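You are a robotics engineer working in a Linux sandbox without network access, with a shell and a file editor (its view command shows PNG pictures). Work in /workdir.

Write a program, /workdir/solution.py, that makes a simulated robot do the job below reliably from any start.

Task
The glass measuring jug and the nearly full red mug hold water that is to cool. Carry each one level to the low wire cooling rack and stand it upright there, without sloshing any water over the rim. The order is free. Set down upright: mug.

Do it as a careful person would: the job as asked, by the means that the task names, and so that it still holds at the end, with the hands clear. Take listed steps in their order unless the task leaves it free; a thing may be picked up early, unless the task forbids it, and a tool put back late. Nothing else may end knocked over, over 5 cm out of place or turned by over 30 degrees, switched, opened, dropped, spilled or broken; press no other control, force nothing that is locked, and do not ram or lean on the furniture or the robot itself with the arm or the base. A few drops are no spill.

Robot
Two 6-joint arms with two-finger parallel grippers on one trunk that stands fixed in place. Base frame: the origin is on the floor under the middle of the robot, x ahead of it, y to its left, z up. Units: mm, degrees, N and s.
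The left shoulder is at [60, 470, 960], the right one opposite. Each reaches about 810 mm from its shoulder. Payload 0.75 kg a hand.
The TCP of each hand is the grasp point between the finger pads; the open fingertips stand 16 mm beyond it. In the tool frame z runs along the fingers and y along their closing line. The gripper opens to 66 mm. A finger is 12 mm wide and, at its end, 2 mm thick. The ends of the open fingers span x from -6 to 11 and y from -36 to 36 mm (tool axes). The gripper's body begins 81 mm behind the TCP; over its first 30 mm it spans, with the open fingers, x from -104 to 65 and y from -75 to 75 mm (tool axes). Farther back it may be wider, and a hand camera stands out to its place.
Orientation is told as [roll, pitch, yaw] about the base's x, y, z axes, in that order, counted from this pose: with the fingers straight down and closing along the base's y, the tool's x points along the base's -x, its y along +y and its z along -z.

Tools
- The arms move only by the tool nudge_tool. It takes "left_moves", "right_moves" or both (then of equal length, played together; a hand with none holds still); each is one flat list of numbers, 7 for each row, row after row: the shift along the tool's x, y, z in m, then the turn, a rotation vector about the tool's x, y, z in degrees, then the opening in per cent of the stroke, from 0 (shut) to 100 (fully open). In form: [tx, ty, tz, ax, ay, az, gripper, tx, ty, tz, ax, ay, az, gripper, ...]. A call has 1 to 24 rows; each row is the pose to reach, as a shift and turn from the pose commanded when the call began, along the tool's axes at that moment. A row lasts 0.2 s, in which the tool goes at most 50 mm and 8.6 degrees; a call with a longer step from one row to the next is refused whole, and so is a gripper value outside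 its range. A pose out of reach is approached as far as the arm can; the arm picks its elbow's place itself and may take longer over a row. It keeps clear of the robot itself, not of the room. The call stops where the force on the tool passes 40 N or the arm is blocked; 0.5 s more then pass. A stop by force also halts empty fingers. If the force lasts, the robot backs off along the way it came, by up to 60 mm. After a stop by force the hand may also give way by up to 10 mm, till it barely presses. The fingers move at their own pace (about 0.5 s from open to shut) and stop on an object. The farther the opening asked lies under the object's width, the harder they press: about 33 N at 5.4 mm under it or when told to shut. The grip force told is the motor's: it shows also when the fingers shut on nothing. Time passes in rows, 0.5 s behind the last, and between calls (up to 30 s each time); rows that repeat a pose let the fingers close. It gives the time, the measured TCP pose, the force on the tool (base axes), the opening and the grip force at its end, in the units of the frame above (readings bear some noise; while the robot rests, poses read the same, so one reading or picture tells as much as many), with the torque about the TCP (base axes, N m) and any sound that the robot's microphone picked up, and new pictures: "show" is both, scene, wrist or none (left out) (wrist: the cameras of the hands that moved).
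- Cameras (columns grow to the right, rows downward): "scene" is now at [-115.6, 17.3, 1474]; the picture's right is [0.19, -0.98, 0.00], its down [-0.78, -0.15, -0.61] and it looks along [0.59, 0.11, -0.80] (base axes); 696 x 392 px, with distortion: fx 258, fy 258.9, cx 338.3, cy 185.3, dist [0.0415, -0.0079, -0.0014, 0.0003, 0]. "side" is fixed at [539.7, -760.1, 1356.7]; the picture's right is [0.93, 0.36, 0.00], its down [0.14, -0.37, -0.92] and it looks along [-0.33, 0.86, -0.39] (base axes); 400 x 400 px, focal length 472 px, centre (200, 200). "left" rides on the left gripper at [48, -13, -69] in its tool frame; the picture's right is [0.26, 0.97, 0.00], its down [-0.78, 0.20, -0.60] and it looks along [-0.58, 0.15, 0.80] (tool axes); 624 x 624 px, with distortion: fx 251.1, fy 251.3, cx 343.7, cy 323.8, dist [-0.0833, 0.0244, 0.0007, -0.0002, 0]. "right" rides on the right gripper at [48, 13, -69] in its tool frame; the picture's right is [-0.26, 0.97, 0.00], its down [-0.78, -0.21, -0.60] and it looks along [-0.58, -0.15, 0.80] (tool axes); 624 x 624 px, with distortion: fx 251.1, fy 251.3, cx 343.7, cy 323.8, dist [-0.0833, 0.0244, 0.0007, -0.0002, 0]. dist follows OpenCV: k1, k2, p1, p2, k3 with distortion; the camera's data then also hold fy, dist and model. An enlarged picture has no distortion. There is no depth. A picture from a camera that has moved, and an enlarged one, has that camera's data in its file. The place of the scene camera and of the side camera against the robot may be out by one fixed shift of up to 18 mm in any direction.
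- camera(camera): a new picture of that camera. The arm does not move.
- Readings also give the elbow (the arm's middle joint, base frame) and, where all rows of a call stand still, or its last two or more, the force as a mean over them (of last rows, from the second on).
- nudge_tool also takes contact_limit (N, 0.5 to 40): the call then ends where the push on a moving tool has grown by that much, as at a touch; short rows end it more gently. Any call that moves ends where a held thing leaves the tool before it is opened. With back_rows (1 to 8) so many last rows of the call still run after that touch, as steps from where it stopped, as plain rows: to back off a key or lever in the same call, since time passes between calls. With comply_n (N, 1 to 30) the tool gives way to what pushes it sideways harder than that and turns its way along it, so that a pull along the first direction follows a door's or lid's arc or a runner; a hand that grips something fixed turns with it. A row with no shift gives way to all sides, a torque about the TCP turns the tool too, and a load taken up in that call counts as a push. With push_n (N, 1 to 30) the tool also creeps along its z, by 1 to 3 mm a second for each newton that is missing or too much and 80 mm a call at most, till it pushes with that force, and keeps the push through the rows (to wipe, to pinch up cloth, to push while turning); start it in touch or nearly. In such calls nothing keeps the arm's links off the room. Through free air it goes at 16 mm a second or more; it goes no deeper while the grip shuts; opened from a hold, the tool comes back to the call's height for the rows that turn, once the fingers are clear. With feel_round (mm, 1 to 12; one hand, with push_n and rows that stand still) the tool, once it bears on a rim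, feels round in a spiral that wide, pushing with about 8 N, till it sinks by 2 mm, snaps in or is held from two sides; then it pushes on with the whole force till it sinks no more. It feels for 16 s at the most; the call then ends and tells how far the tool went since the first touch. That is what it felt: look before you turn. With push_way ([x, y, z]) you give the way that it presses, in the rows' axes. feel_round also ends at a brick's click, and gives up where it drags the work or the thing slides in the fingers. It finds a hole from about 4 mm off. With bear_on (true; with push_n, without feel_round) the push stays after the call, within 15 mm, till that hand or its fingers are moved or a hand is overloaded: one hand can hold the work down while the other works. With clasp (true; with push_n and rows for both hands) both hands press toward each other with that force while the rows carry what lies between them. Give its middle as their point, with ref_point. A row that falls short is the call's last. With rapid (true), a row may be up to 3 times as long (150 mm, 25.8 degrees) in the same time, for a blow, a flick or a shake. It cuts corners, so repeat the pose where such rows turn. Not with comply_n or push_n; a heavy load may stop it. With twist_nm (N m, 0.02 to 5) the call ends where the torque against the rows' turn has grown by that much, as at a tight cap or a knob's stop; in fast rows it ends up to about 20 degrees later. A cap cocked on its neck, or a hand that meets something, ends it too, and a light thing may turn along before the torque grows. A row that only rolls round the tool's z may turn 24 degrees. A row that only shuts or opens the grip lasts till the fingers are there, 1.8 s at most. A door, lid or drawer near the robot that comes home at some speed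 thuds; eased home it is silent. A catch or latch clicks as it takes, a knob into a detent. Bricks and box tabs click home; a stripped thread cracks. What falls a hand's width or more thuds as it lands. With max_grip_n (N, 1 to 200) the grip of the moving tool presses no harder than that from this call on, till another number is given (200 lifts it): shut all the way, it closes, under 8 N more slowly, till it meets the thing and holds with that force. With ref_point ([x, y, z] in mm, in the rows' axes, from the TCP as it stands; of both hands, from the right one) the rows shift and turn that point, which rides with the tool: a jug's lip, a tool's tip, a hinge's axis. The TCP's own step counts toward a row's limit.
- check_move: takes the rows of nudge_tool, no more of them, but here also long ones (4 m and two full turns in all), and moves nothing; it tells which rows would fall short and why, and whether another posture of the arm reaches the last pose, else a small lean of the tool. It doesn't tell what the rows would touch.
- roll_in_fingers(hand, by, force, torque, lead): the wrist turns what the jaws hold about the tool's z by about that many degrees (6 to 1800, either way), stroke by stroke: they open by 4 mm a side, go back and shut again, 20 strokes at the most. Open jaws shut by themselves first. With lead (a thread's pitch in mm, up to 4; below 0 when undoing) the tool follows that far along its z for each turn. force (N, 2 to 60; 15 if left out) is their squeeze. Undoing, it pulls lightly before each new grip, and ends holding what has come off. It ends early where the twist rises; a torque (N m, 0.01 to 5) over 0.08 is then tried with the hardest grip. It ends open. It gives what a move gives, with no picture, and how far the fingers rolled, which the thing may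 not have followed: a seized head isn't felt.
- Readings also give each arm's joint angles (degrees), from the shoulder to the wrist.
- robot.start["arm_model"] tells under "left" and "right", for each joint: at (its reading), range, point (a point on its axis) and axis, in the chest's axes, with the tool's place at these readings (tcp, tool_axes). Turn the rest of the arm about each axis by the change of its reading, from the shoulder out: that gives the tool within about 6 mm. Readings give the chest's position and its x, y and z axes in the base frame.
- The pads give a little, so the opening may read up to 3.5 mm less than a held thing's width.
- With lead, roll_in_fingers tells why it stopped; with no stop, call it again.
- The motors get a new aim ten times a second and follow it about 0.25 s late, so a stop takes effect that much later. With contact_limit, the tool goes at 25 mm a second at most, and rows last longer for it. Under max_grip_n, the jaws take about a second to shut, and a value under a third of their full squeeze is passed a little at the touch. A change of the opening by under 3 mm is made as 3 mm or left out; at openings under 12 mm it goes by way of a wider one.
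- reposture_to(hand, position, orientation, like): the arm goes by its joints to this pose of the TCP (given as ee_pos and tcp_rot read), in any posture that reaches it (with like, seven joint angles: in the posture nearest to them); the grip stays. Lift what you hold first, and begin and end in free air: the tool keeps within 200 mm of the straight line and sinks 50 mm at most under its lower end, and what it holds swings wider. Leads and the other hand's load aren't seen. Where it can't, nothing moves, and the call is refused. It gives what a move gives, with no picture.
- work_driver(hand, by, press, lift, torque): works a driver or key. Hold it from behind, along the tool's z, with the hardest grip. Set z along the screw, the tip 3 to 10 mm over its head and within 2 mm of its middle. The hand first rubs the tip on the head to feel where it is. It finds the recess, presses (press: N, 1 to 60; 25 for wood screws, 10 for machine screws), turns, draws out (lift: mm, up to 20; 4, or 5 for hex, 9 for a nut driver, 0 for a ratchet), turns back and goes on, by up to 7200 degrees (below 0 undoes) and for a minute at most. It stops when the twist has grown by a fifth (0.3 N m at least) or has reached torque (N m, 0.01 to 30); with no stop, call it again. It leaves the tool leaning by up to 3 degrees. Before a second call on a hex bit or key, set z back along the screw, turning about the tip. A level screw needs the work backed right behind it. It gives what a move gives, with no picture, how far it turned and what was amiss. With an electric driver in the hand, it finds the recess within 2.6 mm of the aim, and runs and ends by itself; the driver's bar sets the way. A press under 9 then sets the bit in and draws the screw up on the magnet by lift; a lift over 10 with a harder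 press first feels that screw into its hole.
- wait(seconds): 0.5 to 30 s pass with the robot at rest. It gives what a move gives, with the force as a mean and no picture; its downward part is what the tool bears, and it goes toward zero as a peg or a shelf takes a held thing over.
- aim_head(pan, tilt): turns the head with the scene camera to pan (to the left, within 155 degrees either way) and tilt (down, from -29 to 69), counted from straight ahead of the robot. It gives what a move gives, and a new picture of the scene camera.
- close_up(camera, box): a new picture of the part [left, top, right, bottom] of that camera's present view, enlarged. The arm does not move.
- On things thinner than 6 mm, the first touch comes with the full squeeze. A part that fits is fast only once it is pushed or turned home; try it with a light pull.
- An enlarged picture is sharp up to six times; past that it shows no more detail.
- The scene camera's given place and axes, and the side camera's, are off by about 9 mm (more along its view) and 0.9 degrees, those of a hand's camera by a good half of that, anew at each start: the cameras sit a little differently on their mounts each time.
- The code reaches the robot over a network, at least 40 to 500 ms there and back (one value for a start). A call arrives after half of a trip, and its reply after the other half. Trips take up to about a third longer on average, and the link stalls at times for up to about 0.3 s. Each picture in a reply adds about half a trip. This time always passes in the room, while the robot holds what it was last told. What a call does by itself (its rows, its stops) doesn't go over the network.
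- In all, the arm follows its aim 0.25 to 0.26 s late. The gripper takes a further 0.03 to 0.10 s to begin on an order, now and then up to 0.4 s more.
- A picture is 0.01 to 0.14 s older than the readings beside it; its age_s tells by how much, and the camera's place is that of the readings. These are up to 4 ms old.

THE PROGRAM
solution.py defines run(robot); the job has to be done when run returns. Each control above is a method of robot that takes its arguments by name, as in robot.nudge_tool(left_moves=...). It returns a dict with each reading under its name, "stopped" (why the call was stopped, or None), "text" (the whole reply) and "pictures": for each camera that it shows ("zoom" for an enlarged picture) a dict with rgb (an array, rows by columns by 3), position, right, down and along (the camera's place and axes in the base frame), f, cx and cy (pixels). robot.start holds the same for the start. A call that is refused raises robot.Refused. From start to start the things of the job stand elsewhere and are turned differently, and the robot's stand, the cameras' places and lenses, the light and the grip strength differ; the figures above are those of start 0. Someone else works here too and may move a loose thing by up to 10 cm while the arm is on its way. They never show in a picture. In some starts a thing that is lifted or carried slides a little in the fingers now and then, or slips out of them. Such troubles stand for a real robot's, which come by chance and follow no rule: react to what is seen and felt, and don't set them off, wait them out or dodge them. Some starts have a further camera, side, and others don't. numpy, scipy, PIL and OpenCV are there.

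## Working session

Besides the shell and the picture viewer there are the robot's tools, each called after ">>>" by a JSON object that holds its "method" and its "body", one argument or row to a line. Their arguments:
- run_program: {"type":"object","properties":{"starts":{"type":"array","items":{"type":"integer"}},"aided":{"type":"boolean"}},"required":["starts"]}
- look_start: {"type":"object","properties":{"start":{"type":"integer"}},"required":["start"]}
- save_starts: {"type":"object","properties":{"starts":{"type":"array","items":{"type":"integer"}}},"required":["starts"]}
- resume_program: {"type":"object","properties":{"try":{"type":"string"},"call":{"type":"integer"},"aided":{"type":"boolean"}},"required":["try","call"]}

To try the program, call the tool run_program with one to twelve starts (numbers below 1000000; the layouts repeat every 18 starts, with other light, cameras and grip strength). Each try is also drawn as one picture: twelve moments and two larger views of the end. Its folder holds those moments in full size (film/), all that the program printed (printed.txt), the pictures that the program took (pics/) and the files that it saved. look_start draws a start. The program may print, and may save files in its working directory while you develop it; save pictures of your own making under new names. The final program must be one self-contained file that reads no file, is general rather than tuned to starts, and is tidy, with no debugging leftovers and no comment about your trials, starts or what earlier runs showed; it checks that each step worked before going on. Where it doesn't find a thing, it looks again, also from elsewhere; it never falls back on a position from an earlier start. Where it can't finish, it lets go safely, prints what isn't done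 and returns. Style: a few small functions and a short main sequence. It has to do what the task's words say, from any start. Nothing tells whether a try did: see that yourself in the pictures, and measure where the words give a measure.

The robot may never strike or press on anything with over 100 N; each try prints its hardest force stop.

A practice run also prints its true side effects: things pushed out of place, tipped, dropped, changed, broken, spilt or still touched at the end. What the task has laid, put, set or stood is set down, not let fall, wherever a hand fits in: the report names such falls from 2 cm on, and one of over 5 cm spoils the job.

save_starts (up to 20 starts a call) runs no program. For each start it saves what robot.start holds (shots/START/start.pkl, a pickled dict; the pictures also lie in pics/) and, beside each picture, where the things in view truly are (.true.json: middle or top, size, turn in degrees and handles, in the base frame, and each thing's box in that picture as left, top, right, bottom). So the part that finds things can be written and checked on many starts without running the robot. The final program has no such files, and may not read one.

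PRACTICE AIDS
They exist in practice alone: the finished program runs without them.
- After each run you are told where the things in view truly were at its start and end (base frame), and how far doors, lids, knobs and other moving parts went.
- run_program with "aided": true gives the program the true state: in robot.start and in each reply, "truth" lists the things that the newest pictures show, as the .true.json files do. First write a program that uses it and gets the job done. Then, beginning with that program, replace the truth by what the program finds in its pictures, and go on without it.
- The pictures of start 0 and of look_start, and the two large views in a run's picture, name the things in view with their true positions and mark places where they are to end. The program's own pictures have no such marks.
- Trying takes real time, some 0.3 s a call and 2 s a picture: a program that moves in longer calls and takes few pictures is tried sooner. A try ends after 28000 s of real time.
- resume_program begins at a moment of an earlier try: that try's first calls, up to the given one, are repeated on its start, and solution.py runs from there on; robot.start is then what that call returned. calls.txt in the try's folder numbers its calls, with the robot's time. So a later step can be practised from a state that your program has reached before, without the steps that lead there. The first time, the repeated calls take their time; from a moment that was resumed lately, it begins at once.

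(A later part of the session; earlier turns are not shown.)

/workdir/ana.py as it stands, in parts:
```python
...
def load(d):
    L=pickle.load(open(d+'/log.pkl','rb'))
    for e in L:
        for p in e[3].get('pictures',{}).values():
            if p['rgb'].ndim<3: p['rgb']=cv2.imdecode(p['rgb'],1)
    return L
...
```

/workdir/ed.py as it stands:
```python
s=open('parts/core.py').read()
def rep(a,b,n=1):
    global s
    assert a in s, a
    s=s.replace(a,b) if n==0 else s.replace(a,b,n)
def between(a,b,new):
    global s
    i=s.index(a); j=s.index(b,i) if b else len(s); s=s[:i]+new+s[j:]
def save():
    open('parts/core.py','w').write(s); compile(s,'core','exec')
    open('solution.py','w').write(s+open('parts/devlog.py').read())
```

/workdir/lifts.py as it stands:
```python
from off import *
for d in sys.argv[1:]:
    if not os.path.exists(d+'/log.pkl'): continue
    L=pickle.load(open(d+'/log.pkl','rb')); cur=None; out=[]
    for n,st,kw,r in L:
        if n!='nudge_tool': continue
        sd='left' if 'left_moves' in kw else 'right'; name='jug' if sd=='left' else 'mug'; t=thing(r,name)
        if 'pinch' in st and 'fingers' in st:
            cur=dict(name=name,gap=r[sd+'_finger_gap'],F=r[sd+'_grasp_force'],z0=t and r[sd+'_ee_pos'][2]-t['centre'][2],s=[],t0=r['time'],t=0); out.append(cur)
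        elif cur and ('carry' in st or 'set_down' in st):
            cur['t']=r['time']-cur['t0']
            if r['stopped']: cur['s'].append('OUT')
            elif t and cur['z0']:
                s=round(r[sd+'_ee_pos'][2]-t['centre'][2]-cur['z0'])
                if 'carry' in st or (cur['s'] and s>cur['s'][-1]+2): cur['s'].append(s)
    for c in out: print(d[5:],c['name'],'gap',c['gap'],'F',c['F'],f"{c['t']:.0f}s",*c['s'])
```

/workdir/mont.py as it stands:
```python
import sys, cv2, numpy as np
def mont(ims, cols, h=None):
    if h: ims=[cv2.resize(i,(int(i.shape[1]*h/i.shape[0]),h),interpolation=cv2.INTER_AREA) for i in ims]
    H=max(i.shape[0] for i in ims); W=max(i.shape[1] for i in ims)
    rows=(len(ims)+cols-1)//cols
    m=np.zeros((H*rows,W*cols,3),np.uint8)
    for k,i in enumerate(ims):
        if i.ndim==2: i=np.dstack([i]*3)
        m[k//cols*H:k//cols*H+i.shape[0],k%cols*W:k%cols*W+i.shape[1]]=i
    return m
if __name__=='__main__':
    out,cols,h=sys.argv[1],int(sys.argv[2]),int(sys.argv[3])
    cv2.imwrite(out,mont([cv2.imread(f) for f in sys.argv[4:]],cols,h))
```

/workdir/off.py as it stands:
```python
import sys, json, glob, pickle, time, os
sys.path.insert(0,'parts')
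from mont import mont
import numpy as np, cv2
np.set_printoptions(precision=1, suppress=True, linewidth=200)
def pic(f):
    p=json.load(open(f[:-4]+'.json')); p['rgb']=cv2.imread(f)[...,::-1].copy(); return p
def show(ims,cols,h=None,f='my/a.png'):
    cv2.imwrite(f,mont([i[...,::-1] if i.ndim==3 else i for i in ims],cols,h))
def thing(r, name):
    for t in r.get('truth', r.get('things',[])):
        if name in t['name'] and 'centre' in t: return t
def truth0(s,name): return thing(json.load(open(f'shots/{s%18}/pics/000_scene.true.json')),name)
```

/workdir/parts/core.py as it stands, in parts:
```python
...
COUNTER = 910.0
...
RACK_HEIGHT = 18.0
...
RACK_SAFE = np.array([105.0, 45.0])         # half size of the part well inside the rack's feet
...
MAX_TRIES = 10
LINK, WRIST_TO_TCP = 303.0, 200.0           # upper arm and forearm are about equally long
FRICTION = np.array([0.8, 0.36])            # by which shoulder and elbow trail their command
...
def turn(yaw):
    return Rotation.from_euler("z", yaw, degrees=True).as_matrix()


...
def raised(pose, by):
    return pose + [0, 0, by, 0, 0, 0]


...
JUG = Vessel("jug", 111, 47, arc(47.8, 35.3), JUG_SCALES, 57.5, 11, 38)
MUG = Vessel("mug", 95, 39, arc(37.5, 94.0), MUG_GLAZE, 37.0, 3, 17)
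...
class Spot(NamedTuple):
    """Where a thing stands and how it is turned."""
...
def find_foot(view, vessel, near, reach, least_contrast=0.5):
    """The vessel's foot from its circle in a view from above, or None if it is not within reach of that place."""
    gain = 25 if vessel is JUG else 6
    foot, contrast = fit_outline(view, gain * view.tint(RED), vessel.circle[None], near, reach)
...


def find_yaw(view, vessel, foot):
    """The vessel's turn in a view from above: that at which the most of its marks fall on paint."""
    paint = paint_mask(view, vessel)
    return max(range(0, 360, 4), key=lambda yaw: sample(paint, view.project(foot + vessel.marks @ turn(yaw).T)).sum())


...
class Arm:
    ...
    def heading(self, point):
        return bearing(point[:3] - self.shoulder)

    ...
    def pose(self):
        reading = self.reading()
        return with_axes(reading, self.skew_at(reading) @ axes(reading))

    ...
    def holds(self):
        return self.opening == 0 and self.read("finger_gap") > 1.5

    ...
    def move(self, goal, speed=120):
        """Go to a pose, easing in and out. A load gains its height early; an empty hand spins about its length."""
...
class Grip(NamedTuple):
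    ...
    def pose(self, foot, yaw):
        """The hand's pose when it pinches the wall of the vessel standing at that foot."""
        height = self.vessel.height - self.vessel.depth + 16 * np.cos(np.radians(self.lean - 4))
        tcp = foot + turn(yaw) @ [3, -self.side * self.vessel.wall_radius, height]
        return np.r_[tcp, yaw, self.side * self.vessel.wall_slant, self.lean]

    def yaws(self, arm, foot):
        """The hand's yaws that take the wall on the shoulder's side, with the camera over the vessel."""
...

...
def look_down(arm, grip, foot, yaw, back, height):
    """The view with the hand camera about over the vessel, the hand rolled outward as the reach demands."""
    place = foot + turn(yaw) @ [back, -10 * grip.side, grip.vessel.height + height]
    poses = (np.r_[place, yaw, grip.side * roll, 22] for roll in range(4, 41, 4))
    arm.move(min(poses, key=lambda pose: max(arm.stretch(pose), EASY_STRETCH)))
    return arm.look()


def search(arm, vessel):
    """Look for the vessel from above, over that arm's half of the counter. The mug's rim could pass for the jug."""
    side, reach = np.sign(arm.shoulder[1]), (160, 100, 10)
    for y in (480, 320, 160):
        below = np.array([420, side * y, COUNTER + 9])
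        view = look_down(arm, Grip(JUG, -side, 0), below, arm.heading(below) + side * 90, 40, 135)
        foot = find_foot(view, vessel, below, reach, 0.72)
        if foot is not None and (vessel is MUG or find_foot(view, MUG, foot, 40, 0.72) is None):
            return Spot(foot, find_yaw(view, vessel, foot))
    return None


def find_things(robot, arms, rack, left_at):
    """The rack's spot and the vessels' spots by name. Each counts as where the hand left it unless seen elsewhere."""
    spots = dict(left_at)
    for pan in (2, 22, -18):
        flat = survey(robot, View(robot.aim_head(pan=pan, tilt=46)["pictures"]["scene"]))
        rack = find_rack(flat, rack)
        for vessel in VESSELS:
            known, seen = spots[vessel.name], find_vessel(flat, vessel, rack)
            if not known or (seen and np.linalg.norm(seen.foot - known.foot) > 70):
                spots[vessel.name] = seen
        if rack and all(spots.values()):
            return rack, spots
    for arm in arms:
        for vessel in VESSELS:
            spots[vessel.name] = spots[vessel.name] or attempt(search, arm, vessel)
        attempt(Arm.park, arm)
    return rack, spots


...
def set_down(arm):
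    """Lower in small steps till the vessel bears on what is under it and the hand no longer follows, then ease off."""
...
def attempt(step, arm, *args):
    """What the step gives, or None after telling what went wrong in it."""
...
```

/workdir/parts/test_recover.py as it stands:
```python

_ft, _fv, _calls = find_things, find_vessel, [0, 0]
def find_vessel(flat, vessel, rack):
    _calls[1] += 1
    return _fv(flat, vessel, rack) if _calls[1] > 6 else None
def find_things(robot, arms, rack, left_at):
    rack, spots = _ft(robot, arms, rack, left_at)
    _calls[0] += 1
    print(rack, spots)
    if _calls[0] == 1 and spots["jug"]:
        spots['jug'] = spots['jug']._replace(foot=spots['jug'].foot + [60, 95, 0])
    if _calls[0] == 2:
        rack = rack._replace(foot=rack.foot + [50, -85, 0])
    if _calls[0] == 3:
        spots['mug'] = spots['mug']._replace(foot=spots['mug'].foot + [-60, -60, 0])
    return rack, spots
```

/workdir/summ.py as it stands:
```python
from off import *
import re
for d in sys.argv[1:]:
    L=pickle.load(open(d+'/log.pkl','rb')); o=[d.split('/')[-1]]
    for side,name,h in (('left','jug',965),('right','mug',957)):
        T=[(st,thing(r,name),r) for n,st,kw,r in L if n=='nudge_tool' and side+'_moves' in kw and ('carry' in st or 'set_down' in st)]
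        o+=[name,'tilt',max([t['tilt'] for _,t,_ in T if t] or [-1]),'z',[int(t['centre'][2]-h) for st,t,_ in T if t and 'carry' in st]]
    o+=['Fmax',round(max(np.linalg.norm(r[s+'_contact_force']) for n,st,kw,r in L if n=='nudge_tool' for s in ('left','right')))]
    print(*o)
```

```bash
cd /workdir && grep -n "find_rack\|choose\|carry\|search" runs/018_start17/notes.txt | cut -c1-200; head -30 runs/018_start1/notes.txt | cut -c1-180
```

```text
4:    find_rack Spot(foot=array([460.8,   3.8, 910. ]), yaw=np.float64(88.25)) NEW
5:    find_rack kept
6:    find_rack kept
7:#15 24s l search>look_down>move [ 409.8  519.4 1163.5] j [  2  70 109  78] |F| 21 Fz -13 gap 66.0  [550. 345. 965.] -111.0 tilt 0
9:#17 31s l search>look_down>move [ 427.2  360.9 1161.1] j [  8  62 110  80] |F| 25 Fz -15 gap 66.0  [550. 345. 965.] -111.0 tilt 0
11:#19 37s l search>look_down>move [ 439.7  196.2 1166.3] j [ 9 63 86 71] |F| 7 Fz -1 gap 66.0  [550. 345. 965.] -111.0 tilt 0
13:#21 44s l search>look_down>move [ 407.7  518.1 1167.7] j [  1  70 109  77] |F| 23 Fz -15 gap 66.0  [550. 345. 965.] -111.0 tilt 0
15:#23 51s l search>look_down>move [ 426.   362.2 1163.1] j [  8  62 111  80] |F| 25 Fz -15 gap 66.0  [550. 345. 965.] -111.0 tilt 0
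17:#25 58s l search>look_down>move [ 437.1  197.2 1159.5] j [ 9 65 86 70] |F| 22 Fz -11 gap 66.0  [550. 345. 965.] -111.0 tilt 0
20:#28 71s r search>look_down>move [ 409.2 -521.1 1165.2] j [  3  68 112  78] |F| 22 Fz -14 gap 66.0  [ 455. -329.  957.] 27.0 tilt 0
22:#30 78s r search>look_down>move [ 428.  -360.2 1167.1] j [  8  60 111  80] |F| 24 Fz -14 gap 66.0  [ 455. -329.  957.] 27.0 tilt 0
25:#32 87s r search>look_down>move [ 437.9 -197.3 1165.5] j [ 8 65 85 71] |F| 11 Fz 10 gap 66.0  [ 455. -329.  957.] 27.0 tilt 0
27:#34 95s r search>look_down>move [ 407.8 -518.9 1162.5] j [  1  71 109  77] |F| 21 Fz -14 gap 66.0  [ 455. -329.  957.] 27.0 tilt 0
29:#36 102s r search>look_down>move [ 428.2 -362.9 1165.8] j [  8  61 111  80] |F| 25 Fz -16 gap 66.0  [ 455. -329.  957.] 27.0 tilt 0
33:    choose_grip 1 lean 8 yaw -129 goal [412.6 -99.8 928. ] stretch 427 524
38:    choose_grip 1 lean 8 yaw -128 goal [412.6 -99.8 928. ] stretch 423 524
55:#60 148s r carry>settle>move [ 403.3 -318.6 1015.6] j [  0  98  76 146] |F| 17 Fz -16 gap 3.6  [ 453. -326.  963.] 31.0 tilt 1
56:#61 149s r carry>settle>move [ 405.4 -318.3 1021.5] j [  0  97  76 146] |F| 15 Fz -15 gap 3.6  [ 455. -325.  969.] 31.0 tilt 0
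57:    find_rack kept
59:#64 153s r transfer>carry>move [ 393.4 -262.9 1022.5] j [  2  94  76 139] |F| 22 Fz -12 gap 3.6  [ 445. -256.  971.] 45.0 tilt 1
60:    find_rack kept
62:#67 159s r transfer>carry>move [ 380.6 -113.  1039.1] j [ 21  65  89 117] |F| 30 Fz -16 gap 4.0  [416. -71. 986.] 84.0 tilt 1
63:    find_rack kept
76:    find_rack kept
79:    choose_grip -1 lean 40 yaw 88 goal [559.   22.4 928. ] stretch 459 552
83:    choose_grip -1 lean 40 yaw 84 goal [559.   22.4 928. ] stretch 450 552
98:#102 221s l carry>settle>move [482.2 336.3 992.7] j [11 96 70 67] |F| 13 Fz -13 gap 9.9  [541. 356. 967.] -99.0 tilt 4
99:#103 222s l carry>settle>move [483.3 336.1 998.2] j [11 95 71 67] |F| 15 Fz -15 gap 9.6  [540. 354. 967.] -99.0 tilt 6
101:    find_rack Spot(foot=array([459.8,   3.8, 910. ]), yaw=np.float64(88.0)) NEW
103:#106 226s l transfer>carry>move [ 458.1  285.4 1003.4] j [  6 101  63  75] |F| 22 Fz -4 gap 9.6  [513. 304. 969.] -97.0 tilt 9
104:    find_rack kept
106:#109 232s l transfer>carry>move [ 361.2   90.5 1029. ] j [  1 103  37 132] |F| 22 Fz -10 gap 9.2  [413. 121. 987.] -88.0 tilt 11
107:    find_rack kept
129:    find_rack Spot(foot=array([460.2,   4.2, 910. ]), yaw=np.float64(88.0)) NEW
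132:    choose_grip 1 lean 24 yaw -103 goal [ 474.5 -101.4  928. ] stretch 425 527
136:    choose_grip 1 lean 24 yaw -104 goal [ 474.5 -101.4  928. ] stretch 496 527
150:#151 306s r carry>settle>move [ 379.5  -92.9 1031.5] j [ 14  79  68 144] |F| 19 Fz -16 gap 5.9  [412. -67. 980.] 87.0 tilt 6
151:    find_rack kept
167:    find_rack kept
#1 3s l park>settle>move [ 300.5  542.4 1173. ] j [-19  87 107 -17] |F| 13 Fz -9 gap 66.1  [365. 503. 965.] 108.0 tilt 0
#2 5s r park>settle>move [ 300.3 -540.7 1172.6] j [-19  87 107 -16] |F| 15 Fz -12 gap 66.1  [ 440. -171.  957.] -123.0 tilt 0
    fit_outline [351.8 138.8 906.4] d [ 1.8 -5.2 -3.6] c 0.09
    find_rack Spot(foot=array([351.8, 138.8, 910. ]), yaw=np.float64(96.25)) NEW
    find_rack kept
    find_rack kept
#15 19s l search>look_down>move [ 409.9  519.7 1164. ] j [  3  69 110  78] |F| 16 Fz -9 gap 66.1  [365. 503. 965.] 108.0 tilt 0
    fit_outline [347.4 509.6 912. ] d [-72.6  29.6  -7. ] c 0.99
    fit_outline [362.8 507.6 917.8] d [15.4 -2.   5.8] c 0.63
    find_yaw 284
#17 26s l search>look_down>move [ 409.1  519.8 1163.4] j [  2  69 110  78] |F| 20 Fz 10 gap 66.1  [365. 503. 965.] 108.0 tilt 0
    fit_outline [363.  507.6 917.6] d [-57.   27.6  -1.4] c 0.62
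#19 32s l search>look_down>move [ 427.8  360.1 1167.2] j [  8  61 110  80] |F| 21 Fz -13 gap 66.1  [365. 503. 965.] 108.0 tilt 0
    fit_outline [533.2 269.6 925.6] d [113.2 -50.4   6.6] c 0.17
#21 38s l search>look_down>move [ 437.   197.6 1163.7] j [ 9 65 86 70] |F| 13 Fz -6 gap 66.1  [365. 503. 965.] 108.0 tilt 0
    fit_outline [522.2 116.4 906.8] d [102.2 -43.6 -12.2] c 0.13
#23 45s l park>settle>move [ 298.   538.9 1176.4] j [-19  87 107 -17] |F| 7 Fz 0 gap 66.1  [365. 503. 965.] 108.0 tilt 0
#24 50s r search>look_down>move [ 410.4 -520.6 1164. ] j [  2  69 110  78] |F| 22 Fz -14 gap 66.1  [ 440. -171.  957.] -123.0 tilt 0
    fit_outline [ 328.2 -418.   913.4] d [-91.8  62.   -5.6] c 0.16
#26 56s r search>look_down>move [ 427.9 -360.7 1164.2] j [  8  61 110  80] |F| 24 Fz -15 gap 66.1  [ 440. -171.  957.] -123.0 tilt 0
    fit_outline [ 378.4 -218.6  915.8] d [-41.6 101.4  -3.2] c 0.24
#28 63s r search>look_down>move [ 437.3 -196.3 1161.8] j [ 9 65 86 71] |F| 17 Fz -8 gap 66.1  [ 440. -171.  957.] -123.0 tilt 0
    fit_outline [ 452.8 -165.4  905.2] d [ 32.8  -5.4 -13.8] c 0.71
#30 71s r park>settle>move [ 297.9 -538.9 1182.2] j [-19  86 109 -17] |F| 10 Fz 6 gap 66.1  [ 440. -171.  957.] -123.0 tilt 0
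    choose_grip -1 lean 8 yaw 101 goal [295.6 238.3 928. ] stretch 372 341
#33 77s l inspect>look_down>move [ 391.4  644.3 1155. ] j [  9  61 114  70] |F| 17 Fz -9 gap 66.1  [365. 503. 965.] 108.0 tilt 0
    fit_outline [456.4 604.2 923. ] d [49.  -0.4 11. ] c 0.36
    fit_outline [456.  606.3 925. ] d [ 64.6 -38.    5. ] c 0.34
#36 88s l park>settle>move [ 297.9  539.1 1178.3] j [-20  87 107 -17] |F| 11 Fz 7 gap 66.1  [365. 503. 965.] 108.0 tilt 0
    find_rack kept
```

```bash
cd /workdir && cat > t11.py <<'E'
from off import *
from core import *
import re
rows=[]
for d in sorted(glob.glob('runs/01[1235678]_*')):
    L=pickle.load(open(d+'/log.pkl','rb')); lean=None; cur=None; k=0
    for line in open(d+'/notes.txt'):
        if 'choose_grip' in line: side=int(line.split()[1]); lean=int(line.split()[3]); k=0
        elif line[0]=='#': cur=L[int(line.split()[0][1:])-1] if 'carry' in line else None
        elif 'fit_outline' in line and cur:
            f=np.float64(re.search(r'\[(.*?)\]',line).group(1).split()); c=float(line.split()[-1])
            if c<0.5: continue
            k+=1
            sd='left' if 'left_moves' in cur[2] else 'right'; r=cur[3]
            yaw=Rotation.from_euler('xyz',r[sd+'_tcp_rot'],degrees=True).as_euler('ZXY',degrees=True)[0]
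            if k==2 or (k==1 and d[5:8]>='016'): rows.append((sd,lean,*((r[sd+'_ee_pos']-f)@turn(yaw)*[1,-side,1]),r[sd+'_finger_gap'])); k=9
            cur=None
for sd in('left','right'):
    for lean in range(8,41,4):
        A=np.array([r[2:] for r in rows if r[:2]==(sd,lean)])
        if len(A): print(sd,lean,len(A),np.median(A,0),A.std(0))
E
python3 t11.py
```

```text
left 8 31 [ 2.8 57.8 86.8  4.8] [1.6 2.6 2.1 0.5]
left 40 1 [-6.3 47.4 84.5  9.6] [0. 0. 0. 0.]
right 8 17 [ 5.2 36.9 93.1  4.6] [0.9 0.5 2.1 0.6]
right 12 3 [ 7.  36.5 91.1  4.6] [0.2 0.2 1.  0.2]
right 16 13 [ 6.1 36.8 94.9  5. ] [0.6 0.9 3.8 0.5]
right 20 1 [ 6.  35.7 91.5  4.1] [0. 0. 0. 0.]
right 24 4 [ 6.7 37.2 94.9  5.9] [0.3 0.3 3.7 0. ]
right 28 1 [ 5.6 36.6 95.4  4.8] [0. 0. 0. 0.]
right 36 3 [ 4.6 38.3 94.7  6. ] [0.4 1.2 1.8 0.4]
```

```bash
cd /workdir && python3 - <<'E'
from ed import *
between("        height = self.vessel.height - self.vessel.depth","    def yaws(",'''        vessel, lean = self.vessel, np.radians(self.lean)
        ahead = 6 - (vessel.depth - TCP_TO_TIP) * np.sin(lean)
        height = vessel.height - vessel.depth + TCP_TO_TIP * np.cos(lean)
        tcp = foot + turn(yaw) @ [ahead, -self.side * vessel.wall_radius, height]
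        return np.r_[tcp, yaw, self.side * vessel.wall_slant, self.lean]

''')
rep("LINK, WRIST_TO_TCP = 303.0, 200.0           # upper arm and forearm are about equally long","LINK = 303.0                                # the length of upper arm and of forearm\nWRIST_TO_TCP, TCP_TO_TIP = 200.0, 16.0")
between("    side, reach = np.sign(","def find_things(",'''    side = np.sign(arm.shoulder[1])
    for x, y in ((350, 480), (490, 480), (490, 320), (350, 320), (350, 160), (490, 160)):
        below = np.array([x, side * y, COUNTER + RACK_HEIGHT / 2])
        view = look_down(arm, Grip(JUG, -side, 0), below, arm.heading(below) + side * 110, 40, 135)
        foot = find_foot(view, vessel, below, (100, 100, 14), 0.67)
        if foot is not None and (vessel is MUG or find_foot(view, MUG, foot, 40, 0.67) is None):
            return Spot(foot, find_yaw(view, vessel, foot))
    return None


''')
save()
E
cat parts/core.py parts/test_recover.py parts/devlog.py > solution.py
```

```text
(no output)
```

>>> {"method": "run_program", "body": {
  "starts": [1,17],
  "aided": true
}}

```text
start 1: the program ran to its end; ended at 268 s after 147 calls; force stops 0; side effects: none; picture: runs/019_start1/film.png
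truly, at the start (base frame, mm): glass measuring jug middle [365.0, 503.0, 965.0], turned 108.0 degrees; cooling rack top [374.0, 133.0, 928.0], turned -85.0 degrees; mug middle [440.0, -171.0, 957.0], turned -123.0 degrees; cooling rack middle [374.0, 133.0, 919.0], turned -85.0 degrees; near left burner knob middle [621.0, -569.0, 926.0], turned to 0.0 degrees (shut 0.0, open 200.0); milk pan middle [710.0, -365.0, 973.0], turned 45.0 degrees
truly, at the end (base frame, mm): glass measuring jug middle [302.0, 222.0, 983.0], turned 75.0 degrees; cooling rack top [374.0, 133.0, 928.0], turned -85.0 degrees; mug middle [311.0, 16.0, 975.0], turned -107.0 degrees; near left burner knob middle [621.0, -569.0, 926.0], turned to 0.0 degrees (shut 0.0, open 200.0); clear bowl cover middle [710.0, 641.0, 1142.0], turned -90.0 degrees; stand mixer whisk middle [710.0, 647.0, 1314.0], turned to 0.0 degrees (shut 0.0, open 360.0); steel mixer bowl middle [718.0, 616.0, 1029.0], turned -71.0 degrees
truly, parts that move: near left burner knob turns from 0 (shut) to 200 (open) degrees: 0 at the start, 0 to 0 on the way, 0 at the end; stand mixer whisk turns from 0 (shut) to 360 (open) degrees: 0 at the start, 0 to 0 on the way, 0 at the end; near right burner knob turns from 0 (shut) to 200 (open) degrees: 0 at the start, 0 to 0 on the way, 0 at the end; far right burner knob turns from 0 (shut) to 200 (open) degrees: 0 at the start, 0 to 0 on the way, 0 at the end; stand mixer speed dial turns from 0 (shut) to 180 (open) degrees: 0 at the start, 0 to 0 on the way, 0 at the end; stand mixer head turns from 0 (shut) to 58 (open) degrees: 58 at the start, 58 to 58 on the way, 58 at the end
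Spot(foot=array([351.8, 139.4, 910. ]), yaw=np.float64(96.25)) {'jug': Spot(foot=array([350.4, 502.8, 906.6]), yaw=288), 'mug': Spot(foot=array([ 455. , -165.6,  901.2]), yaw=236)}
transfer: the jug is not where it was seen
Spot(foot=array([351.8, 139.4, 910. ]), yaw=np.float64(96.25)) {'jug': Spot(foot=array([333.3, 514.8, 910. ]), yaw=288), 'mug': Spot(foot=array([ 435.1, -137.4,  910. ]), yaw=232)}
Spot(foot=array([351.8, 140. , 910. ]), yaw=np.float64(96.25)) {'jug': Spot(foot=array([303.8, 244.4, 936.6]), yaw=236), 'mug': Spot(foot=array([ 435.1, -137.4,  910. ]), yaw=232)}
Spot(foot=array([351.8, 140. , 910. ]), yaw=np.float64(96.25)) {'jug': Spot(foot=array([303.8, 244.4, 936.6]), yaw=236), 'mug': Spot(foot=array([318.9,  31.7, 929. ]), yaw=252)}

start 17: the program ran to its end; ended at 291 s after 143 calls; force stops 0; side effects: none; picture: runs/019_start17/film.png
truly, at the start (base frame, mm): glass measuring jug middle [550.0, 345.0, 965.0], turned -111.0 degrees; cooling rack top [468.0, -15.0, 928.0], turned -92.0 degrees; mug middle [455.0, -329.0, 957.0], turned 27.0 degrees; cooling rack middle [468.0, -15.0, 919.0], turned -92.0 degrees
truly, at the end (base frame, mm): glass measuring jug middle [428.0, 127.0, 983.0], turned -107.0 degrees; cooling rack top [468.0, -15.0, 928.0], turned -92.0 degrees; mug middle [417.0, -73.0, 975.0], turned 77.0 degrees
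truly, parts that move: stand mixer whisk turns from 0 (shut) to 360 (open) degrees: 0 at the start, 0 to 0 on the way, 0 at the end; near left burner knob turns from 0 (shut) to 200 (open) degrees: 0 at the start, 0 to 0 on the way, 0 at the end; stand mixer speed dial turns from 0 (shut) to 180 (open) degrees: 0 at the start, 0 to 0 on the way, 0 at the end; stand mixer head turns from 0 (shut) to 58 (open) degrees: 58 at the start, 58 to 58 on the way, 58 at the end
Spot(foot=array([460.8,   3.4, 910. ]), yaw=np.float64(88.25)) {'jug': Spot(foot=array([545.4, 332.4, 901.2]), yaw=68), 'mug': Spot(foot=array([ 426.6, -321.4,  920.8]), yaw=28)}
transfer: the jug is not where it was seen
Spot(foot=array([460.8,   3.4, 910. ]), yaw=np.float64(88.25)) {'jug': Spot(foot=array([559.5, 359.3, 910. ]), yaw=72), 'mug': Spot(foot=array([ 431.3, -334.4,  910. ]), yaw=24)}
Spot(foot=array([461.2,   3.2, 910. ]), yaw=np.float64(88.0)) {'jug': Spot(foot=array([421.4, 104.2, 926. ]), yaw=72), 'mug': Spot(foot=array([ 431.3, -334.4,  910. ]), yaw=24)}
Spot(foot=array([461.2,   3.2, 910. ]), yaw=np.float64(88.0)) {'jug': Spot(foot=array([421.4, 104.2, 926. ]), yaw=72), 'mug': Spot(foot=array([414.3, -99.3, 933.6]), yaw=72)}
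```

```bash
cd /workdir && python3 lifts.py runs/019_* | sort -k2,2 -s; python3 summ.py runs/019_*; cat parts/core.py parts/devlog.py > solution.py
```

```text
019_start1 jug gap 4.0 F 23.6 23s 0 0 0 0
019_start17 jug gap 8.2 F 19.8 33s 4 6 8 11 11
019_start1 mug gap 5.2 F 23.3 26s 4 3 4 4 4
019_start17 mug gap 4.3 F 20.2 24s 2 2 2
019_start1 jug tilt 2 z [7, 13, 13, 30] mug tilt 5 z [3, 4, 8, 15, 30] Fmax 29
019_start17 jug tilt 8 z [1, 2, 3, 9, 30] mug tilt 1 z [7, 13, 28] Fmax 29
```

```bash
cd /workdir && sed -n '1,35p;215,600p' parts/core.py; python3 -m pyflakes parts/core.py 2>&1 | head; awk 'length>120' parts/core.py
```

```text
"""Carry the glass measuring jug and the red mug level to the cooling rack and stand them on it.

Each vessel is pinched by its wall, from above and clear of the water. Units are mm and degrees.
A pose is [x, y, z, yaw, roll, lean]; a vessel's "foot" is the middle of its underside.
"""
from typing import NamedTuple

import cv2
import numpy as np
from scipy.spatial.transform import Rotation

COUNTER = 910.0
AREA_X, AREA_Y = (200, 840), (-750, 840)    # the part of the counter that is searched
RACK_HEIGHT = 18.0
RACK_HALF = np.array([200.0, 130.0])
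RACK_CORNERS = np.c_[RACK_HALF * [[-1, -1], [1, -1], [1, 1], [-1, 1], [-1, -1]], [RACK_HEIGHT] * 5]
RACK_SAFE = np.array([105.0, 45.0])         # half size of the part well inside the rack's feet
WIRE_PITCH = 12.5
CLEARANCE = 12.0                            # under a carried vessel
MAX_TRIES = 10
LINK = 303.0                                # the length of upper arm and of forearm
WRIST_TO_TCP, TCP_TO_TIP = 200.0, 16.0
FRICTION = np.array([0.8, 0.36])            # by which shoulder and elbow trail their command
EASY_STRETCH, FULL_STRETCH = 550.0, 585.0   # shoulder to wrist, with the elbow well bent and nearly straight
# Weights of log red, green and blue. Granite and grey are alike in ORANGE, the jug's print and grey in YELLOW.
BRIGHT, RED, ORANGE, YELLOW = (0.2, 0.3, 0.5), (1, -0.75, -0.25), (1, -1.7, 0.7), (-0.5, 1.85, -1.35)
UP = np.array([0.0, 0.0, 1.0])
FINGERS_DOWN = np.diag([-1.0, 1.0, -1.0])
# A fingertip's outline as the hand camera sees it, in tool axes, y counted from its pad.
FINGER_OUTLINE = np.array([[-12.3, 2.6, -20], [-1, 0, 16], [8.8, 0, 16], [8.8, 1.8, 16], [14.6, 11.3, -10]])


class Trouble(Exception):
    """A step did not work out."""


def match_vessel(flat, paint, vessel, pixel, floor):
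    """The spot near a pixel where the vessel's paint and its pale inside match best, and their likeness."""
    foot = flat.on_level(pixel, floor + 50)[0] - UP * 50
    corner = np.subtract(pixel, 130)

    def likeness(image, expected):
        window = cv2.getRectSubPix(image, (421, 421), pixel)
        return cv2.matchTemplate(window, blur(expected, 2), cv2.TM_CCOEFF_NORMED)

    inside = cv2.fillConvexPoly(np.zeros((261, 261)), np.int32(flat.project(foot + vessel.circle) - corner), 1)
    water = likeness(-blur(flat.tint(YELLOW), 3), inside) if vessel is JUG else 0
    matches = []
    for yaw in range(0, 360, 8):
        painted = np.zeros_like(inside)
        column, row = np.int32(flat.project(foot + vessel.marks @ turn(yaw).T) - corner).clip(0, 260).T
        painted[row, column] = 1
        painted = cv2.dilate(painted, np.ones((5, 5))) * (1 - inside if vessel is MUG else 1)
        _, score, _, shift = cv2.minMaxLoc(likeness(paint, painted) + water / 2)
        matches.append((score, yaw, shift))
    score, yaw, shift = max(matches)
    return Spot(flat.on_level(np.add(pixel, shift) - 80, floor + 50)[0] - UP * 50, yaw), score


def find_vessel(flat, vessel, rack):
    """Match the upright vessel wherever much of its paint is seen; None if it is not there."""
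    paint = paint_mask(flat, vessel)
    amount = blur(paint, 25)
    for _ in range(5):
        _, most, _, pixel = cv2.minMaxLoc(amount)
        cv2.circle(amount, pixel, 60, 0, -1)
        on_rack = bool(rack) and outside_rack(rack, flat.on_level(pixel, COUNTER + 60)[0]) < 0
        spot, likeness = match_vessel(flat, paint, vessel, pixel, COUNTER + on_rack * RACK_HEIGHT)
        if most > 0.02 and likeness > (0.6 if vessel is JUG else 0.88):
            return spot
    return None


# ---------------------------------------------------------------- measuring with the hand camera

def best_on_grid(score, middle, half, step):
    ticks = [np.arange(-h, h + 1e-6, step) for h, _ in np.broadcast(half, middle)]
    grid = middle + np.stack(np.meshgrid(*ticks), -1).reshape(-1, len(middle))
    scores = np.concatenate([score(grid[i:i + 1000]) for i in range(0, len(grid), 1000)])
    return grid[scores.argmax()], scores.max()


def fit_outline(view, image, outlines, shift, reach):
    """Shift outlines in space till the image rises across them; gives the shift and the contrast (0 to 1)."""
    for half, step, width in ((reach, 2, 2.5), (3, 0.6, 1.5), (0.8, 0.2, 1)):
        smooth = blur(image, 0.7 * width)

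        def contrast(shifts):
            line = view.project(outlines + shifts[:, None, None])
            across = np.gradient(line, axis=-2)[..., ::-1] * [-1, 1]
            across *= width / (np.linalg.norm(across, axis=-1, keepdims=True) + 1e-9)
            return np.tanh(sample(smooth, line + across) - sample(smooth, line - across)).mean((1, 2))

        shift, score = best_on_grid(contrast, shift, half, step)
    return shift, score


def find_foot(view, vessel, near, reach, least_contrast=0.5):
    """The vessel's foot from its circle in a view from above, or None if it is not within reach of that place."""
    gain = 25 if vessel is JUG else 6
    foot, contrast = fit_outline(view, gain * view.tint(RED), vessel.circle[None], near, reach)
    return foot if contrast > least_contrast else None


def find_yaw(view, vessel, foot):
    """The vessel's turn in a view from above: that at which the most of its marks fall on paint."""
    paint = paint_mask(view, vessel)
    return max(range(0, 360, 4), key=lambda yaw: sample(paint, view.project(foot + vessel.marks @ turn(yaw).T)).sum())


def find_up(first, second):
    """The true vertical in the second view, from how the counter's grain shifts between two views."""
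    sift = cv2.SIFT_create(contrastThreshold=0.02)
    (marks_a, looks_a), (marks_b, looks_b) = (sift.detectAndCompute(v.rgb, None) for v in (first, second))
    pairs = [m for m, rival in cv2.BFMatcher().knnMatch(looks_a, looks_b, k=2) if m.distance < 0.8 * rival.distance]
    a = first.on_level([marks_a[m.queryIdx].pt for m in pairs], COUNTER)
    b = second.on_level([marks_b[m.trainIdx].pt for m in pairs], COUNTER)
    grain = (np.linalg.norm(a - b, axis=1) < 25) & (np.linalg.norm((b - second.place)[:, :2], axis=1) < 300)
    if grain.sum() < 60:
        raise Trouble("the hand camera sees too little of the counter")
    a, b = a[grain] - first.place, b[grain] - second.place
    plane, _ = cv2.findHomography(b[:, :2] / b[:, 2:], a[:, :2] / a[:, 2:], cv2.RANSAC, 0.002)
    return max((n.ravel() for n in cv2.decomposeHomographyMat(plane, np.eye(3))[3]), key=lambda n: n[2])


# ---------------------------------------------------------------- the arms

class Arm:
    """One arm with its hand camera. Moves are counted from the readings, which takes out the joints' sag."""

    def __init__(self, robot, side):
        self.robot, self.side, self.reply = robot, side, robot.start
        self.shoulder = np.add(robot.start["chest position"], robot.start["arm_model"][side]["point"][1])
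        self.skew = np.eye(3)       # the hand's true tilt against its reading; it goes round with the arm
        self.mount = np.zeros(3)    # the camera's true place against the one that is told, in tool axes
        self.aim, self.lead, self.opening = np.zeros(6), np.zeros(2), 100
        self.aim = self.reading()

    def read(self, what):
        return np.array(self.reply[f"{self.side}_{what}"])

    def reading(self):
        tool = Rotation.from_euler("xyz", self.read("tcp_rot"), degrees=True).as_matrix() @ FINGERS_DOWN
        return with_axes(np.r_[self.read("ee_pos"), self.aim[3:]], tool)

    def heading(self, point):
        return bearing(point[:3] - self.shoulder)

    def skew_at(self, pose):
        return turn(self.heading(pose)) @ self.skew @ turn(-self.heading(pose))

    def pose(self):
        reading = self.reading()
        return with_axes(reading, self.skew_at(reading) @ axes(reading))

    def as_read(self, pose):
        return with_axes(pose, self.skew_at(pose).T @ axes(pose))

    def wrist(self, pose):
        return pose[:3] - WRIST_TO_TCP * axes(pose)[:, 2]

    def stretch(self, pose):
        return np.linalg.norm(self.wrist(self.as_read(pose)) - self.shoulder)

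    def joints(self, aim):
        """How far the upper arm is raised, and the forearm against it."""
        reach = self.wrist(aim) - self.shoulder
        bend = np.arccos(min(1, np.linalg.norm(reach) / (2 * LINK)))
        return np.degrees([np.arcsin(reach[2] / np.linalg.norm(reach)) + bend, -2 * bend])

    def holds(self):
        return self.opening == 0 and self.read("finger_gap") > 1.5

    def advance(self, aim):
        """The pose to command for this next aim: shoulder and elbow go ahead by what friction holds back."""
        self.lead = np.clip(self.lead + 10 * (self.joints(aim) - self.joints(self.aim)), -FRICTION, FRICTION)
        self.aim = aim
        heading = self.heading(self.wrist(aim))
        upper_arm, at_shoulder, at_elbow = Rotation.from_rotvec(
            np.outer([self.joints(aim)[0], *self.lead], way(heading - 90)), degrees=True).as_matrix()
        elbow = upper_arm @ way(heading) * LINK
        tcp = self.shoulder + at_shoulder @ (elbow + at_elbow @ (aim[:3] - self.shoulder - elbow))
        return tcp, at_shoulder @ at_elbow @ axes(aim)

    def play(self, aims, openings):
        for i in range(0, len(aims), 24):
            origin, frame = self.advance(self.aim)
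            rows = [[*(tcp - origin) @ frame / 1000, *Rotation.from_matrix(frame.T @ tool).as_rotvec(degrees=True), gap]
                    for (tcp, tool), gap in zip(map(self.advance, aims[i:i + 24]), openings[i:i + 24])]
            self.reply = self.robot.nudge_tool(**{f"{self.side}_moves": np.ravel(rows).tolist()})
            self.opening = rows[-1][-1]
            if self.reply["stopped"] or "out of reach" in self.reply["text"]:
                self.aim, self.lead = self.reading(), np.zeros(2)
                raise Trouble(self.reply["stopped"] or f"the {self.side} hand fell short")

    def move(self, goal, speed=120):
        """Go to a pose, easing in and out. A load gains its height early; an empty hand spins about its length."""
        change = self.as_read(goal) - self.reading()
        seconds = max(np.linalg.norm(change[:3]), 5 * np.linalg.norm(change[3:])) / speed
        rows = np.arange(int(seconds / 0.2) + 3)
        ease = eased(rows / rows[-1])
        aims = self.aim + np.outer(ease, change)
        if self.holds():
            aims[:, 2] = self.aim[2] + change[2] * np.maximum(ease, eased(rows / 4))
        else:
            spin = np.exp(1j * np.radians(aims[:, 3]))
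            tilt = np.interp(ease, (0, 1), (aims[:, 4:] @ [1, 1j] * spin)[[0, -1]]) / spin
            aims[:, 4:] = np.c_[tilt.real, tilt.imag]
        self.play(aims[1:], [self.opening] * rows[-1])

    def settle(self, goal, within, speed=25):
        for _ in range(5):
            if np.abs(goal - self.pose()).max() > within:
                self.move(goal, speed)

    def fingers(self, *openings):
        self.play([self.aim] * len(openings), openings)

    def park(self):
        """Go up, then aside, out of the head's view of the counter."""
        if self.pose()[2] < COUNTER + 180:
            rising = self.pose()
            rising[:3] -= 30 * way(self.heading(rising))
            self.move(raised(rising, COUNTER + 200 - rising[2]))
        self.opening = 100
        self.settle(np.array([300, 1.15 * self.shoulder[1], COUNTER + 265, 0, 0, -5]), 25, 120)

    def look(self):
        view = View(self.robot.camera(camera=self.side)["pictures"][self.side])
        pose, told = self.pose(), axes(self.reading())
        view.place = pose[:3] + axes(pose) @ (told.T @ (view.place - pose[:3]) + self.mount)
        view.axes = axes(pose) @ told.T @ view.axes
        return view

    def calibrate(self, views):
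        """Find the camera's true place from the fingertips in these views, and the true tilt from the last two."""
        pose, tool = self.pose(), axes(self.pose())
        edge = polyline(FINGER_OUTLINE, (24, 8, 2, 24)) + [0, self.read("finger_gap") / 2, 0]
        tips = pose[:3] + np.array([edge * [1, -1, 1], edge[::-1]]) @ tool.T
        brightness = 3 * np.mean([view.tint(BRIGHT) for view in views], axis=0)
        shift, contrast = fit_outline(views[-1], brightness, tips, np.zeros(3), 22)
        tilt = Rotation.align_vectors([UP], [find_up(*views[-2:]) @ turn(self.heading(pose))])[0]
        if contrast < 0.4 or tilt.magnitude() > np.radians(15):
            raise Trouble(f"the {self.side} hand camera could not be calibrated")
        self.mount = self.mount - tool.T @ shift
        self.skew = tilt.as_matrix() @ self.skew


# ---------------------------------------------------------------- planning

class Grip(NamedTuple):
    vessel: Vessel
    side: int       # 1 if the vessel lies toward the tool's +y, else -1
    lean: float

    def pose(self, foot, yaw):
        """The hand's pose when it pinches the wall of the vessel standing at that foot."""
        vessel, lean = self.vessel, np.radians(self.lean)
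        ahead = 6 - (vessel.depth - TCP_TO_TIP) * np.sin(lean)
        height = vessel.height - vessel.depth + TCP_TO_TIP * np.cos(lean)
        tcp = foot + turn(yaw) @ [ahead, -self.side * vessel.wall_radius, height]
        return np.r_[tcp, yaw, self.side * vessel.wall_slant, self.lean]

    def yaws(self, arm, foot):
        """The hand's yaws that take the wall on the shoulder's side, with the camera over the vessel."""
        return arm.heading(foot) - self.side * np.arange(80, 151, 5)

    def easiest_yaw(self, arm, foot):
        return min(self.yaws(arm, foot), key=lambda yaw: arm.stretch(self.pose(foot, yaw)))


def choose_goal(arm, rack, other):
    """The safe place on the rack nearest to the shoulder that leaves room for the other vessel's handle."""
    def cost(foot):
        crowding = max(0, 200 - np.linalg.norm((foot - other.foot)[:2])) if other else 0
        return np.linalg.norm(foot - arm.shoulder) + 10 * crowding

    steps = np.linspace(-1, 1, 11)
    return min((rack.foot + turn(rack.yaw) @ [*RACK_SAFE * (a, b), RACK_HEIGHT] for a in steps for b in steps), key=cost)


def choose_grip(arm, vessel, spot, goal):
    """A grip and its yaw: away from handle and spout, and leaning no more than the reach demands."""
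    options = []
    for grip in (Grip(vessel, side, lean) for side in (1, -1) for lean in range(8, 41, 4)):
        last_yaw = grip.easiest_yaw(arm, goal)
        last_stretch = arm.stretch(raised(grip.pose(goal, last_yaw), 30))
        for yaw in grip.yaws(arm, spot.foot):
            stretch = max(last_stretch, arm.stretch(raised(grip.pose(spot.foot, yaw), 40)))
            toward_handle = abs(wrap(2 * (yaw - spot.yaw))) / 2
            cost = 5 * max(0, stretch - EASY_STRETCH) + 2 * max(0, toward_handle - 20) + grip.lean
            options.append((cost + 0.05 * abs(yaw - last_yaw), yaw, grip))
    _, yaw, grip = min(options, key=lambda option: option[0])
    return grip, yaw


# ---------------------------------------------------------------- the steps

def sight(view, vessel, near, reach):
    foot = find_foot(view, vessel, near, reach)
    if foot is None:
        raise Trouble(f"the {vessel.name} is not where it was seen")
    return foot


def look_down(arm, grip, foot, yaw, back, height):
    """The view with the hand camera about over the vessel, the hand rolled outward as the reach demands."""
    place = foot + turn(yaw) @ [back, -10 * grip.side, grip.vessel.height + height]
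    poses = (np.r_[place, yaw, grip.side * roll, 22] for roll in range(4, 41, 4))
    arm.move(min(poses, key=lambda pose: max(arm.stretch(pose), EASY_STRETCH)))
    return arm.look()


def search(arm, vessel):
    """Look for the vessel from above, over that arm's half of the counter. The mug's rim could pass for the jug."""
    side = np.sign(arm.shoulder[1])
    for x, y in ((350, 480), (490, 480), (490, 320), (350, 320), (350, 160), (490, 160)):
        below = np.array([x, side * y, COUNTER + RACK_HEIGHT / 2])
        view = look_down(arm, Grip(JUG, -side, 0), below, arm.heading(below) + side * 110, 40, 135)
        foot = find_foot(view, vessel, below, (100, 100, 14), 0.67)
        if foot is not None and (vessel is MUG or find_foot(view, MUG, foot, 40, 0.67) is None):
            return Spot(foot, find_yaw(view, vessel, foot))
    return None


def find_things(robot, arms, rack, left_at):
    """The rack's spot and the vessels' spots by name. Each counts as where the hand left it unless seen elsewhere."""
    spots = dict(left_at)
    for pan in (2, 22, -18):
        flat = survey(robot, View(robot.aim_head(pan=pan, tilt=46)["pictures"]["scene"]))
        rack = find_rack(flat, rack)
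        for vessel in VESSELS:
            known, seen = spots[vessel.name], find_vessel(flat, vessel, rack)
            if not known or (seen and np.linalg.norm(seen.foot - known.foot) > 70):
                spots[vessel.name] = seen
        if rack and all(spots.values()):
            return rack, spots
    for arm in arms:
        for vessel in VESSELS:
            spots[vessel.name] = spots[vessel.name] or attempt(search, arm, vessel)
        attempt(Arm.park, arm)
    return rack, spots


def inspect(arm, vessel, spot, goal):
    """Look at the vessel from above, choose the grip and calibrate the hand in the posture for it."""
    parked = arm.look()
    grip, yaw = choose_grip(arm, vessel, spot, goal)
    view = look_down(arm, grip, spot.foot, yaw, 40, 135)
    foot = sight(view, vessel, spot.foot, (80, 80, 16))
    grip, yaw = choose_grip(arm, vessel, Spot(foot, find_yaw(view, vessel, foot)), goal)
    arm.calibrate([parked, look_down(arm, grip, foot, yaw, 70, 115), look_down(arm, grip, foot, yaw, 15, 60)])
    return grip, sight(arm.look(), vessel, foot, (50, 50, 30)), yaw


def pinch(arm, grip, foot, yaw):
    """Come down astride the wall by sight and close gently; gives the vessel's foot."""
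    for height in (grip.vessel.depth + 20, grip.vessel.depth - 6):
        arm.settle(raised(grip.pose(foot, yaw), height), 6, 50)
        foot = sight(arm.look(), grip.vessel, foot, 12)
    arm.settle(grip.pose(foot, yaw), 1.2)
    if np.abs(arm.pose() - grip.pose(foot, yaw)).max() > 5:
        raise Trouble(f"the fingers did not get astride the {grip.vessel.name}'s wall")
    arm.fingers(45, 40, 35, 30, 25, 20, 15, 10, 0, 0)
    if not 2 < arm.read("finger_gap") < 11:
        raise Trouble(f"the fingers did not close on the {grip.vessel.name}'s wall")
    held = find_foot(arm.look(), grip.vessel, foot, 8)
    return foot if held is None else held


def check_hold(arm, vessel, foot):
    """How far the held vessel has sunk in the fingers, if its foot would else be at that place."""
    if not arm.holds():
        raise Trouble(f"the {vessel.name} left the fingers")
    seen = find_foot(arm.look(), vessel, foot - 10 * UP, (12, 12, 16))
    sunk = 0 if seen is None else max(0, foot[2] - seen[2])
    if sunk > 4 + vessel.depth / 5:
        raise Trouble(f"the {vessel.name} slid {sunk:.0f} mm in the fingers")
    return sunk


def track_rack(robot, head, rack):
    return find_rack(survey(robot, head, round(rack.foot[1]) + np.array([-400, 400]), 1), rack)


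def carry(arm, head, grip, foot, yaw, rack, other):
    """Bring the vessel level and low to the rack's edge, then up and over it, watching it and the rack."""
    rack_top = foot[2] + (RACK_HEIGHT if outside_rack(rack, foot) > 0 else 0)
    seat = arm.pose() - grip.pose(foot, yaw)
    foot = foot + CLEARANCE * UP
    arm.settle(grip.pose(foot, yaw) + seat, 4)
    for _ in range(20):
        rack = track_rack(arm.robot, head, rack)
        goal = np.r_[choose_goal(arm, rack, other)[:2], rack_top + CLEARANCE]
        last_yaw, left = grip.easiest_yaw(arm, goal), np.linalg.norm(goal - foot)
        if left < 1:
            return
        if arm.stretch(grip.pose(goal, last_yaw)) > FULL_STRETCH:
            raise Trouble(f"the rack is out of reach with this grip on the {grip.vessel.name}")
        sunk = check_hold(arm, grip.vessel, foot + (arm.pose() - grip.pose(foot, yaw) - seat)[:3])
        room = outside_rack(rack, foot) - grip.vessel.foot_radius - 35
        if room < 15:
            foot, yaw = goal, last_yaw
        else:
            share = min(room, 80) / left
            foot, yaw = foot + share * (goal - foot) * [1, 1, 0], yaw + share * (last_yaw - yaw)
        arm.move(raised(grip.pose(foot, yaw) + seat, sunk), 60)
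    raise Trouble(f"the {grip.vessel.name} did not get to the rack")


def set_down(arm):
    """Lower in small steps till the vessel bears on what is under it and the hand no longer follows, then ease off."""
    pose = arm.pose()
    heights = [pose[2]]
    while len(heights) < 4 or heights[-4] - heights[-1] > 2:
        arm.move(raised(pose, heights[-1] - 3 - pose[2]), 15)
        heights.append(arm.pose()[2])
    arm.move(raised(arm.pose(), 1))


def let_go(arm, vessel):
python3.13: No module named pyflakes
    return min((rack.foot + turn(rack.yaw) @ [*RACK_SAFE * (a, b), RACK_HEIGHT] for a in steps for b in steps), key=cost)
```

```bash
cd /workdir && python3 - <<'E'
from ed import *
rep("def move(self, goal, speed=120)","def move(self, goal, speed=100)")
rep("5 * np.linalg.norm(change[3:])","4.2 * np.linalg.norm(change[3:])")
rep("0, 0, -5]), 25, 120)","0, 0, -5]), 25, 100)")
rep('''    return min((rack.foot + turn(rack.yaw) @ [*RACK_SAFE * (a, b), RACK_HEIGHT] for a in steps for b in steps), key=cost)
''','''    places = (rack.foot + turn(rack.yaw) @ [*RACK_SAFE * (a, b), RACK_HEIGHT] for a in steps for b in steps)
    return min(places, key=cost)
''')
rep('''def carry(''','''def carry_leg(arm, goal):
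    """Move the load to that pose. If stopped, go back, so that it is not put down across the rack's edge."""
    start = arm.pose()
    try:
        arm.move(goal, 60)
    except Trouble:
        if arm.holds():
            arm.move(raised(start, goal[2] - start[2]), 60)
        raise


def carry(''')
rep("        arm.move(raised(grip.pose(foot, yaw) + seat, sunk), 60)","        carry_leg(arm, raised(grip.pose(foot, yaw) + seat, sunk))")
rep("        set_down(arm)\n","        attempt(set_down, arm)\n")
save()
E
sed -n '/^def let_go/,$p' parts/core.py; cp parts/core.py solution.py; wc -l solution.py
```

```text
def let_go(arm, vessel):
    """Stand the vessel down, open slowly and draw the fingers straight up; gives its spot if it is seen upright."""
    if arm.holds():
        attempt(set_down, arm)
        arm.fingers(15, 20, 25, 30, 40, 50)
    clear = COUNTER + RACK_HEIGHT + vessel.height + 32
    if arm.pose()[2] < clear:
        arm.settle(raised(arm.pose(), clear - arm.pose()[2]), 6, 40)
    view = arm.look()
    foot = find_foot(view, vessel, np.r_[arm.pose()[:2], COUNTER + 10], (70, 70, 20))
    return None if foot is None else Spot(foot, find_yaw(view, vessel, foot))


def transfer(arm, vessel, spot, rack, other):
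    head = View(arm.robot.camera(camera="scene")["pictures"]["scene"])
    grip, foot, yaw = inspect(arm, vessel, spot, choose_goal(arm, rack, other))
    carry(arm, head, grip, pinch(arm, grip, foot, yaw), yaw, rack, other)


def attempt(step, arm, *args):
    """What the step gives, or None after telling what went wrong in it."""
    try:
        return step(arm, *args)
    except (Trouble, arm.robot.Refused, cv2.error) as trouble:
        print(f"{step.__name__}: {trouble}")
        return None


def run(robot):
    arms, rack = [Arm(robot, "left"), Arm(robot, "right")], None
    left_at = {vessel.name: None for vessel in VESSELS}
    tries = dict.fromkeys(left_at, 0)
    while True:
        for arm in arms:
            attempt(Arm.park, arm)
        rack, spots = find_things(robot, arms, rack, left_at)
        waiting = [vessel for vessel in VESSELS if not stands_on(rack, vessel, spots[vessel.name])]
        vessel = next((vessel for vessel in waiting if spots[vessel.name] and tries[vessel.name] < MAX_TRIES), None)
        if not (vessel and rack):
            break
        tries[vessel.name] += 1
        spot = spots.pop(vessel.name)
        arm = min(arms, key=lambda arm: np.linalg.norm(spot.foot - arm.shoulder))
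        attempt(transfer, arm, vessel, spot, rack, *spots.values())
        left_at[vessel.name] = attempt(let_go, arm, vessel)
    for vessel in waiting:
        print(f"Not done: the {vessel.name} is not seen standing on the rack.")
658 solution.py
```

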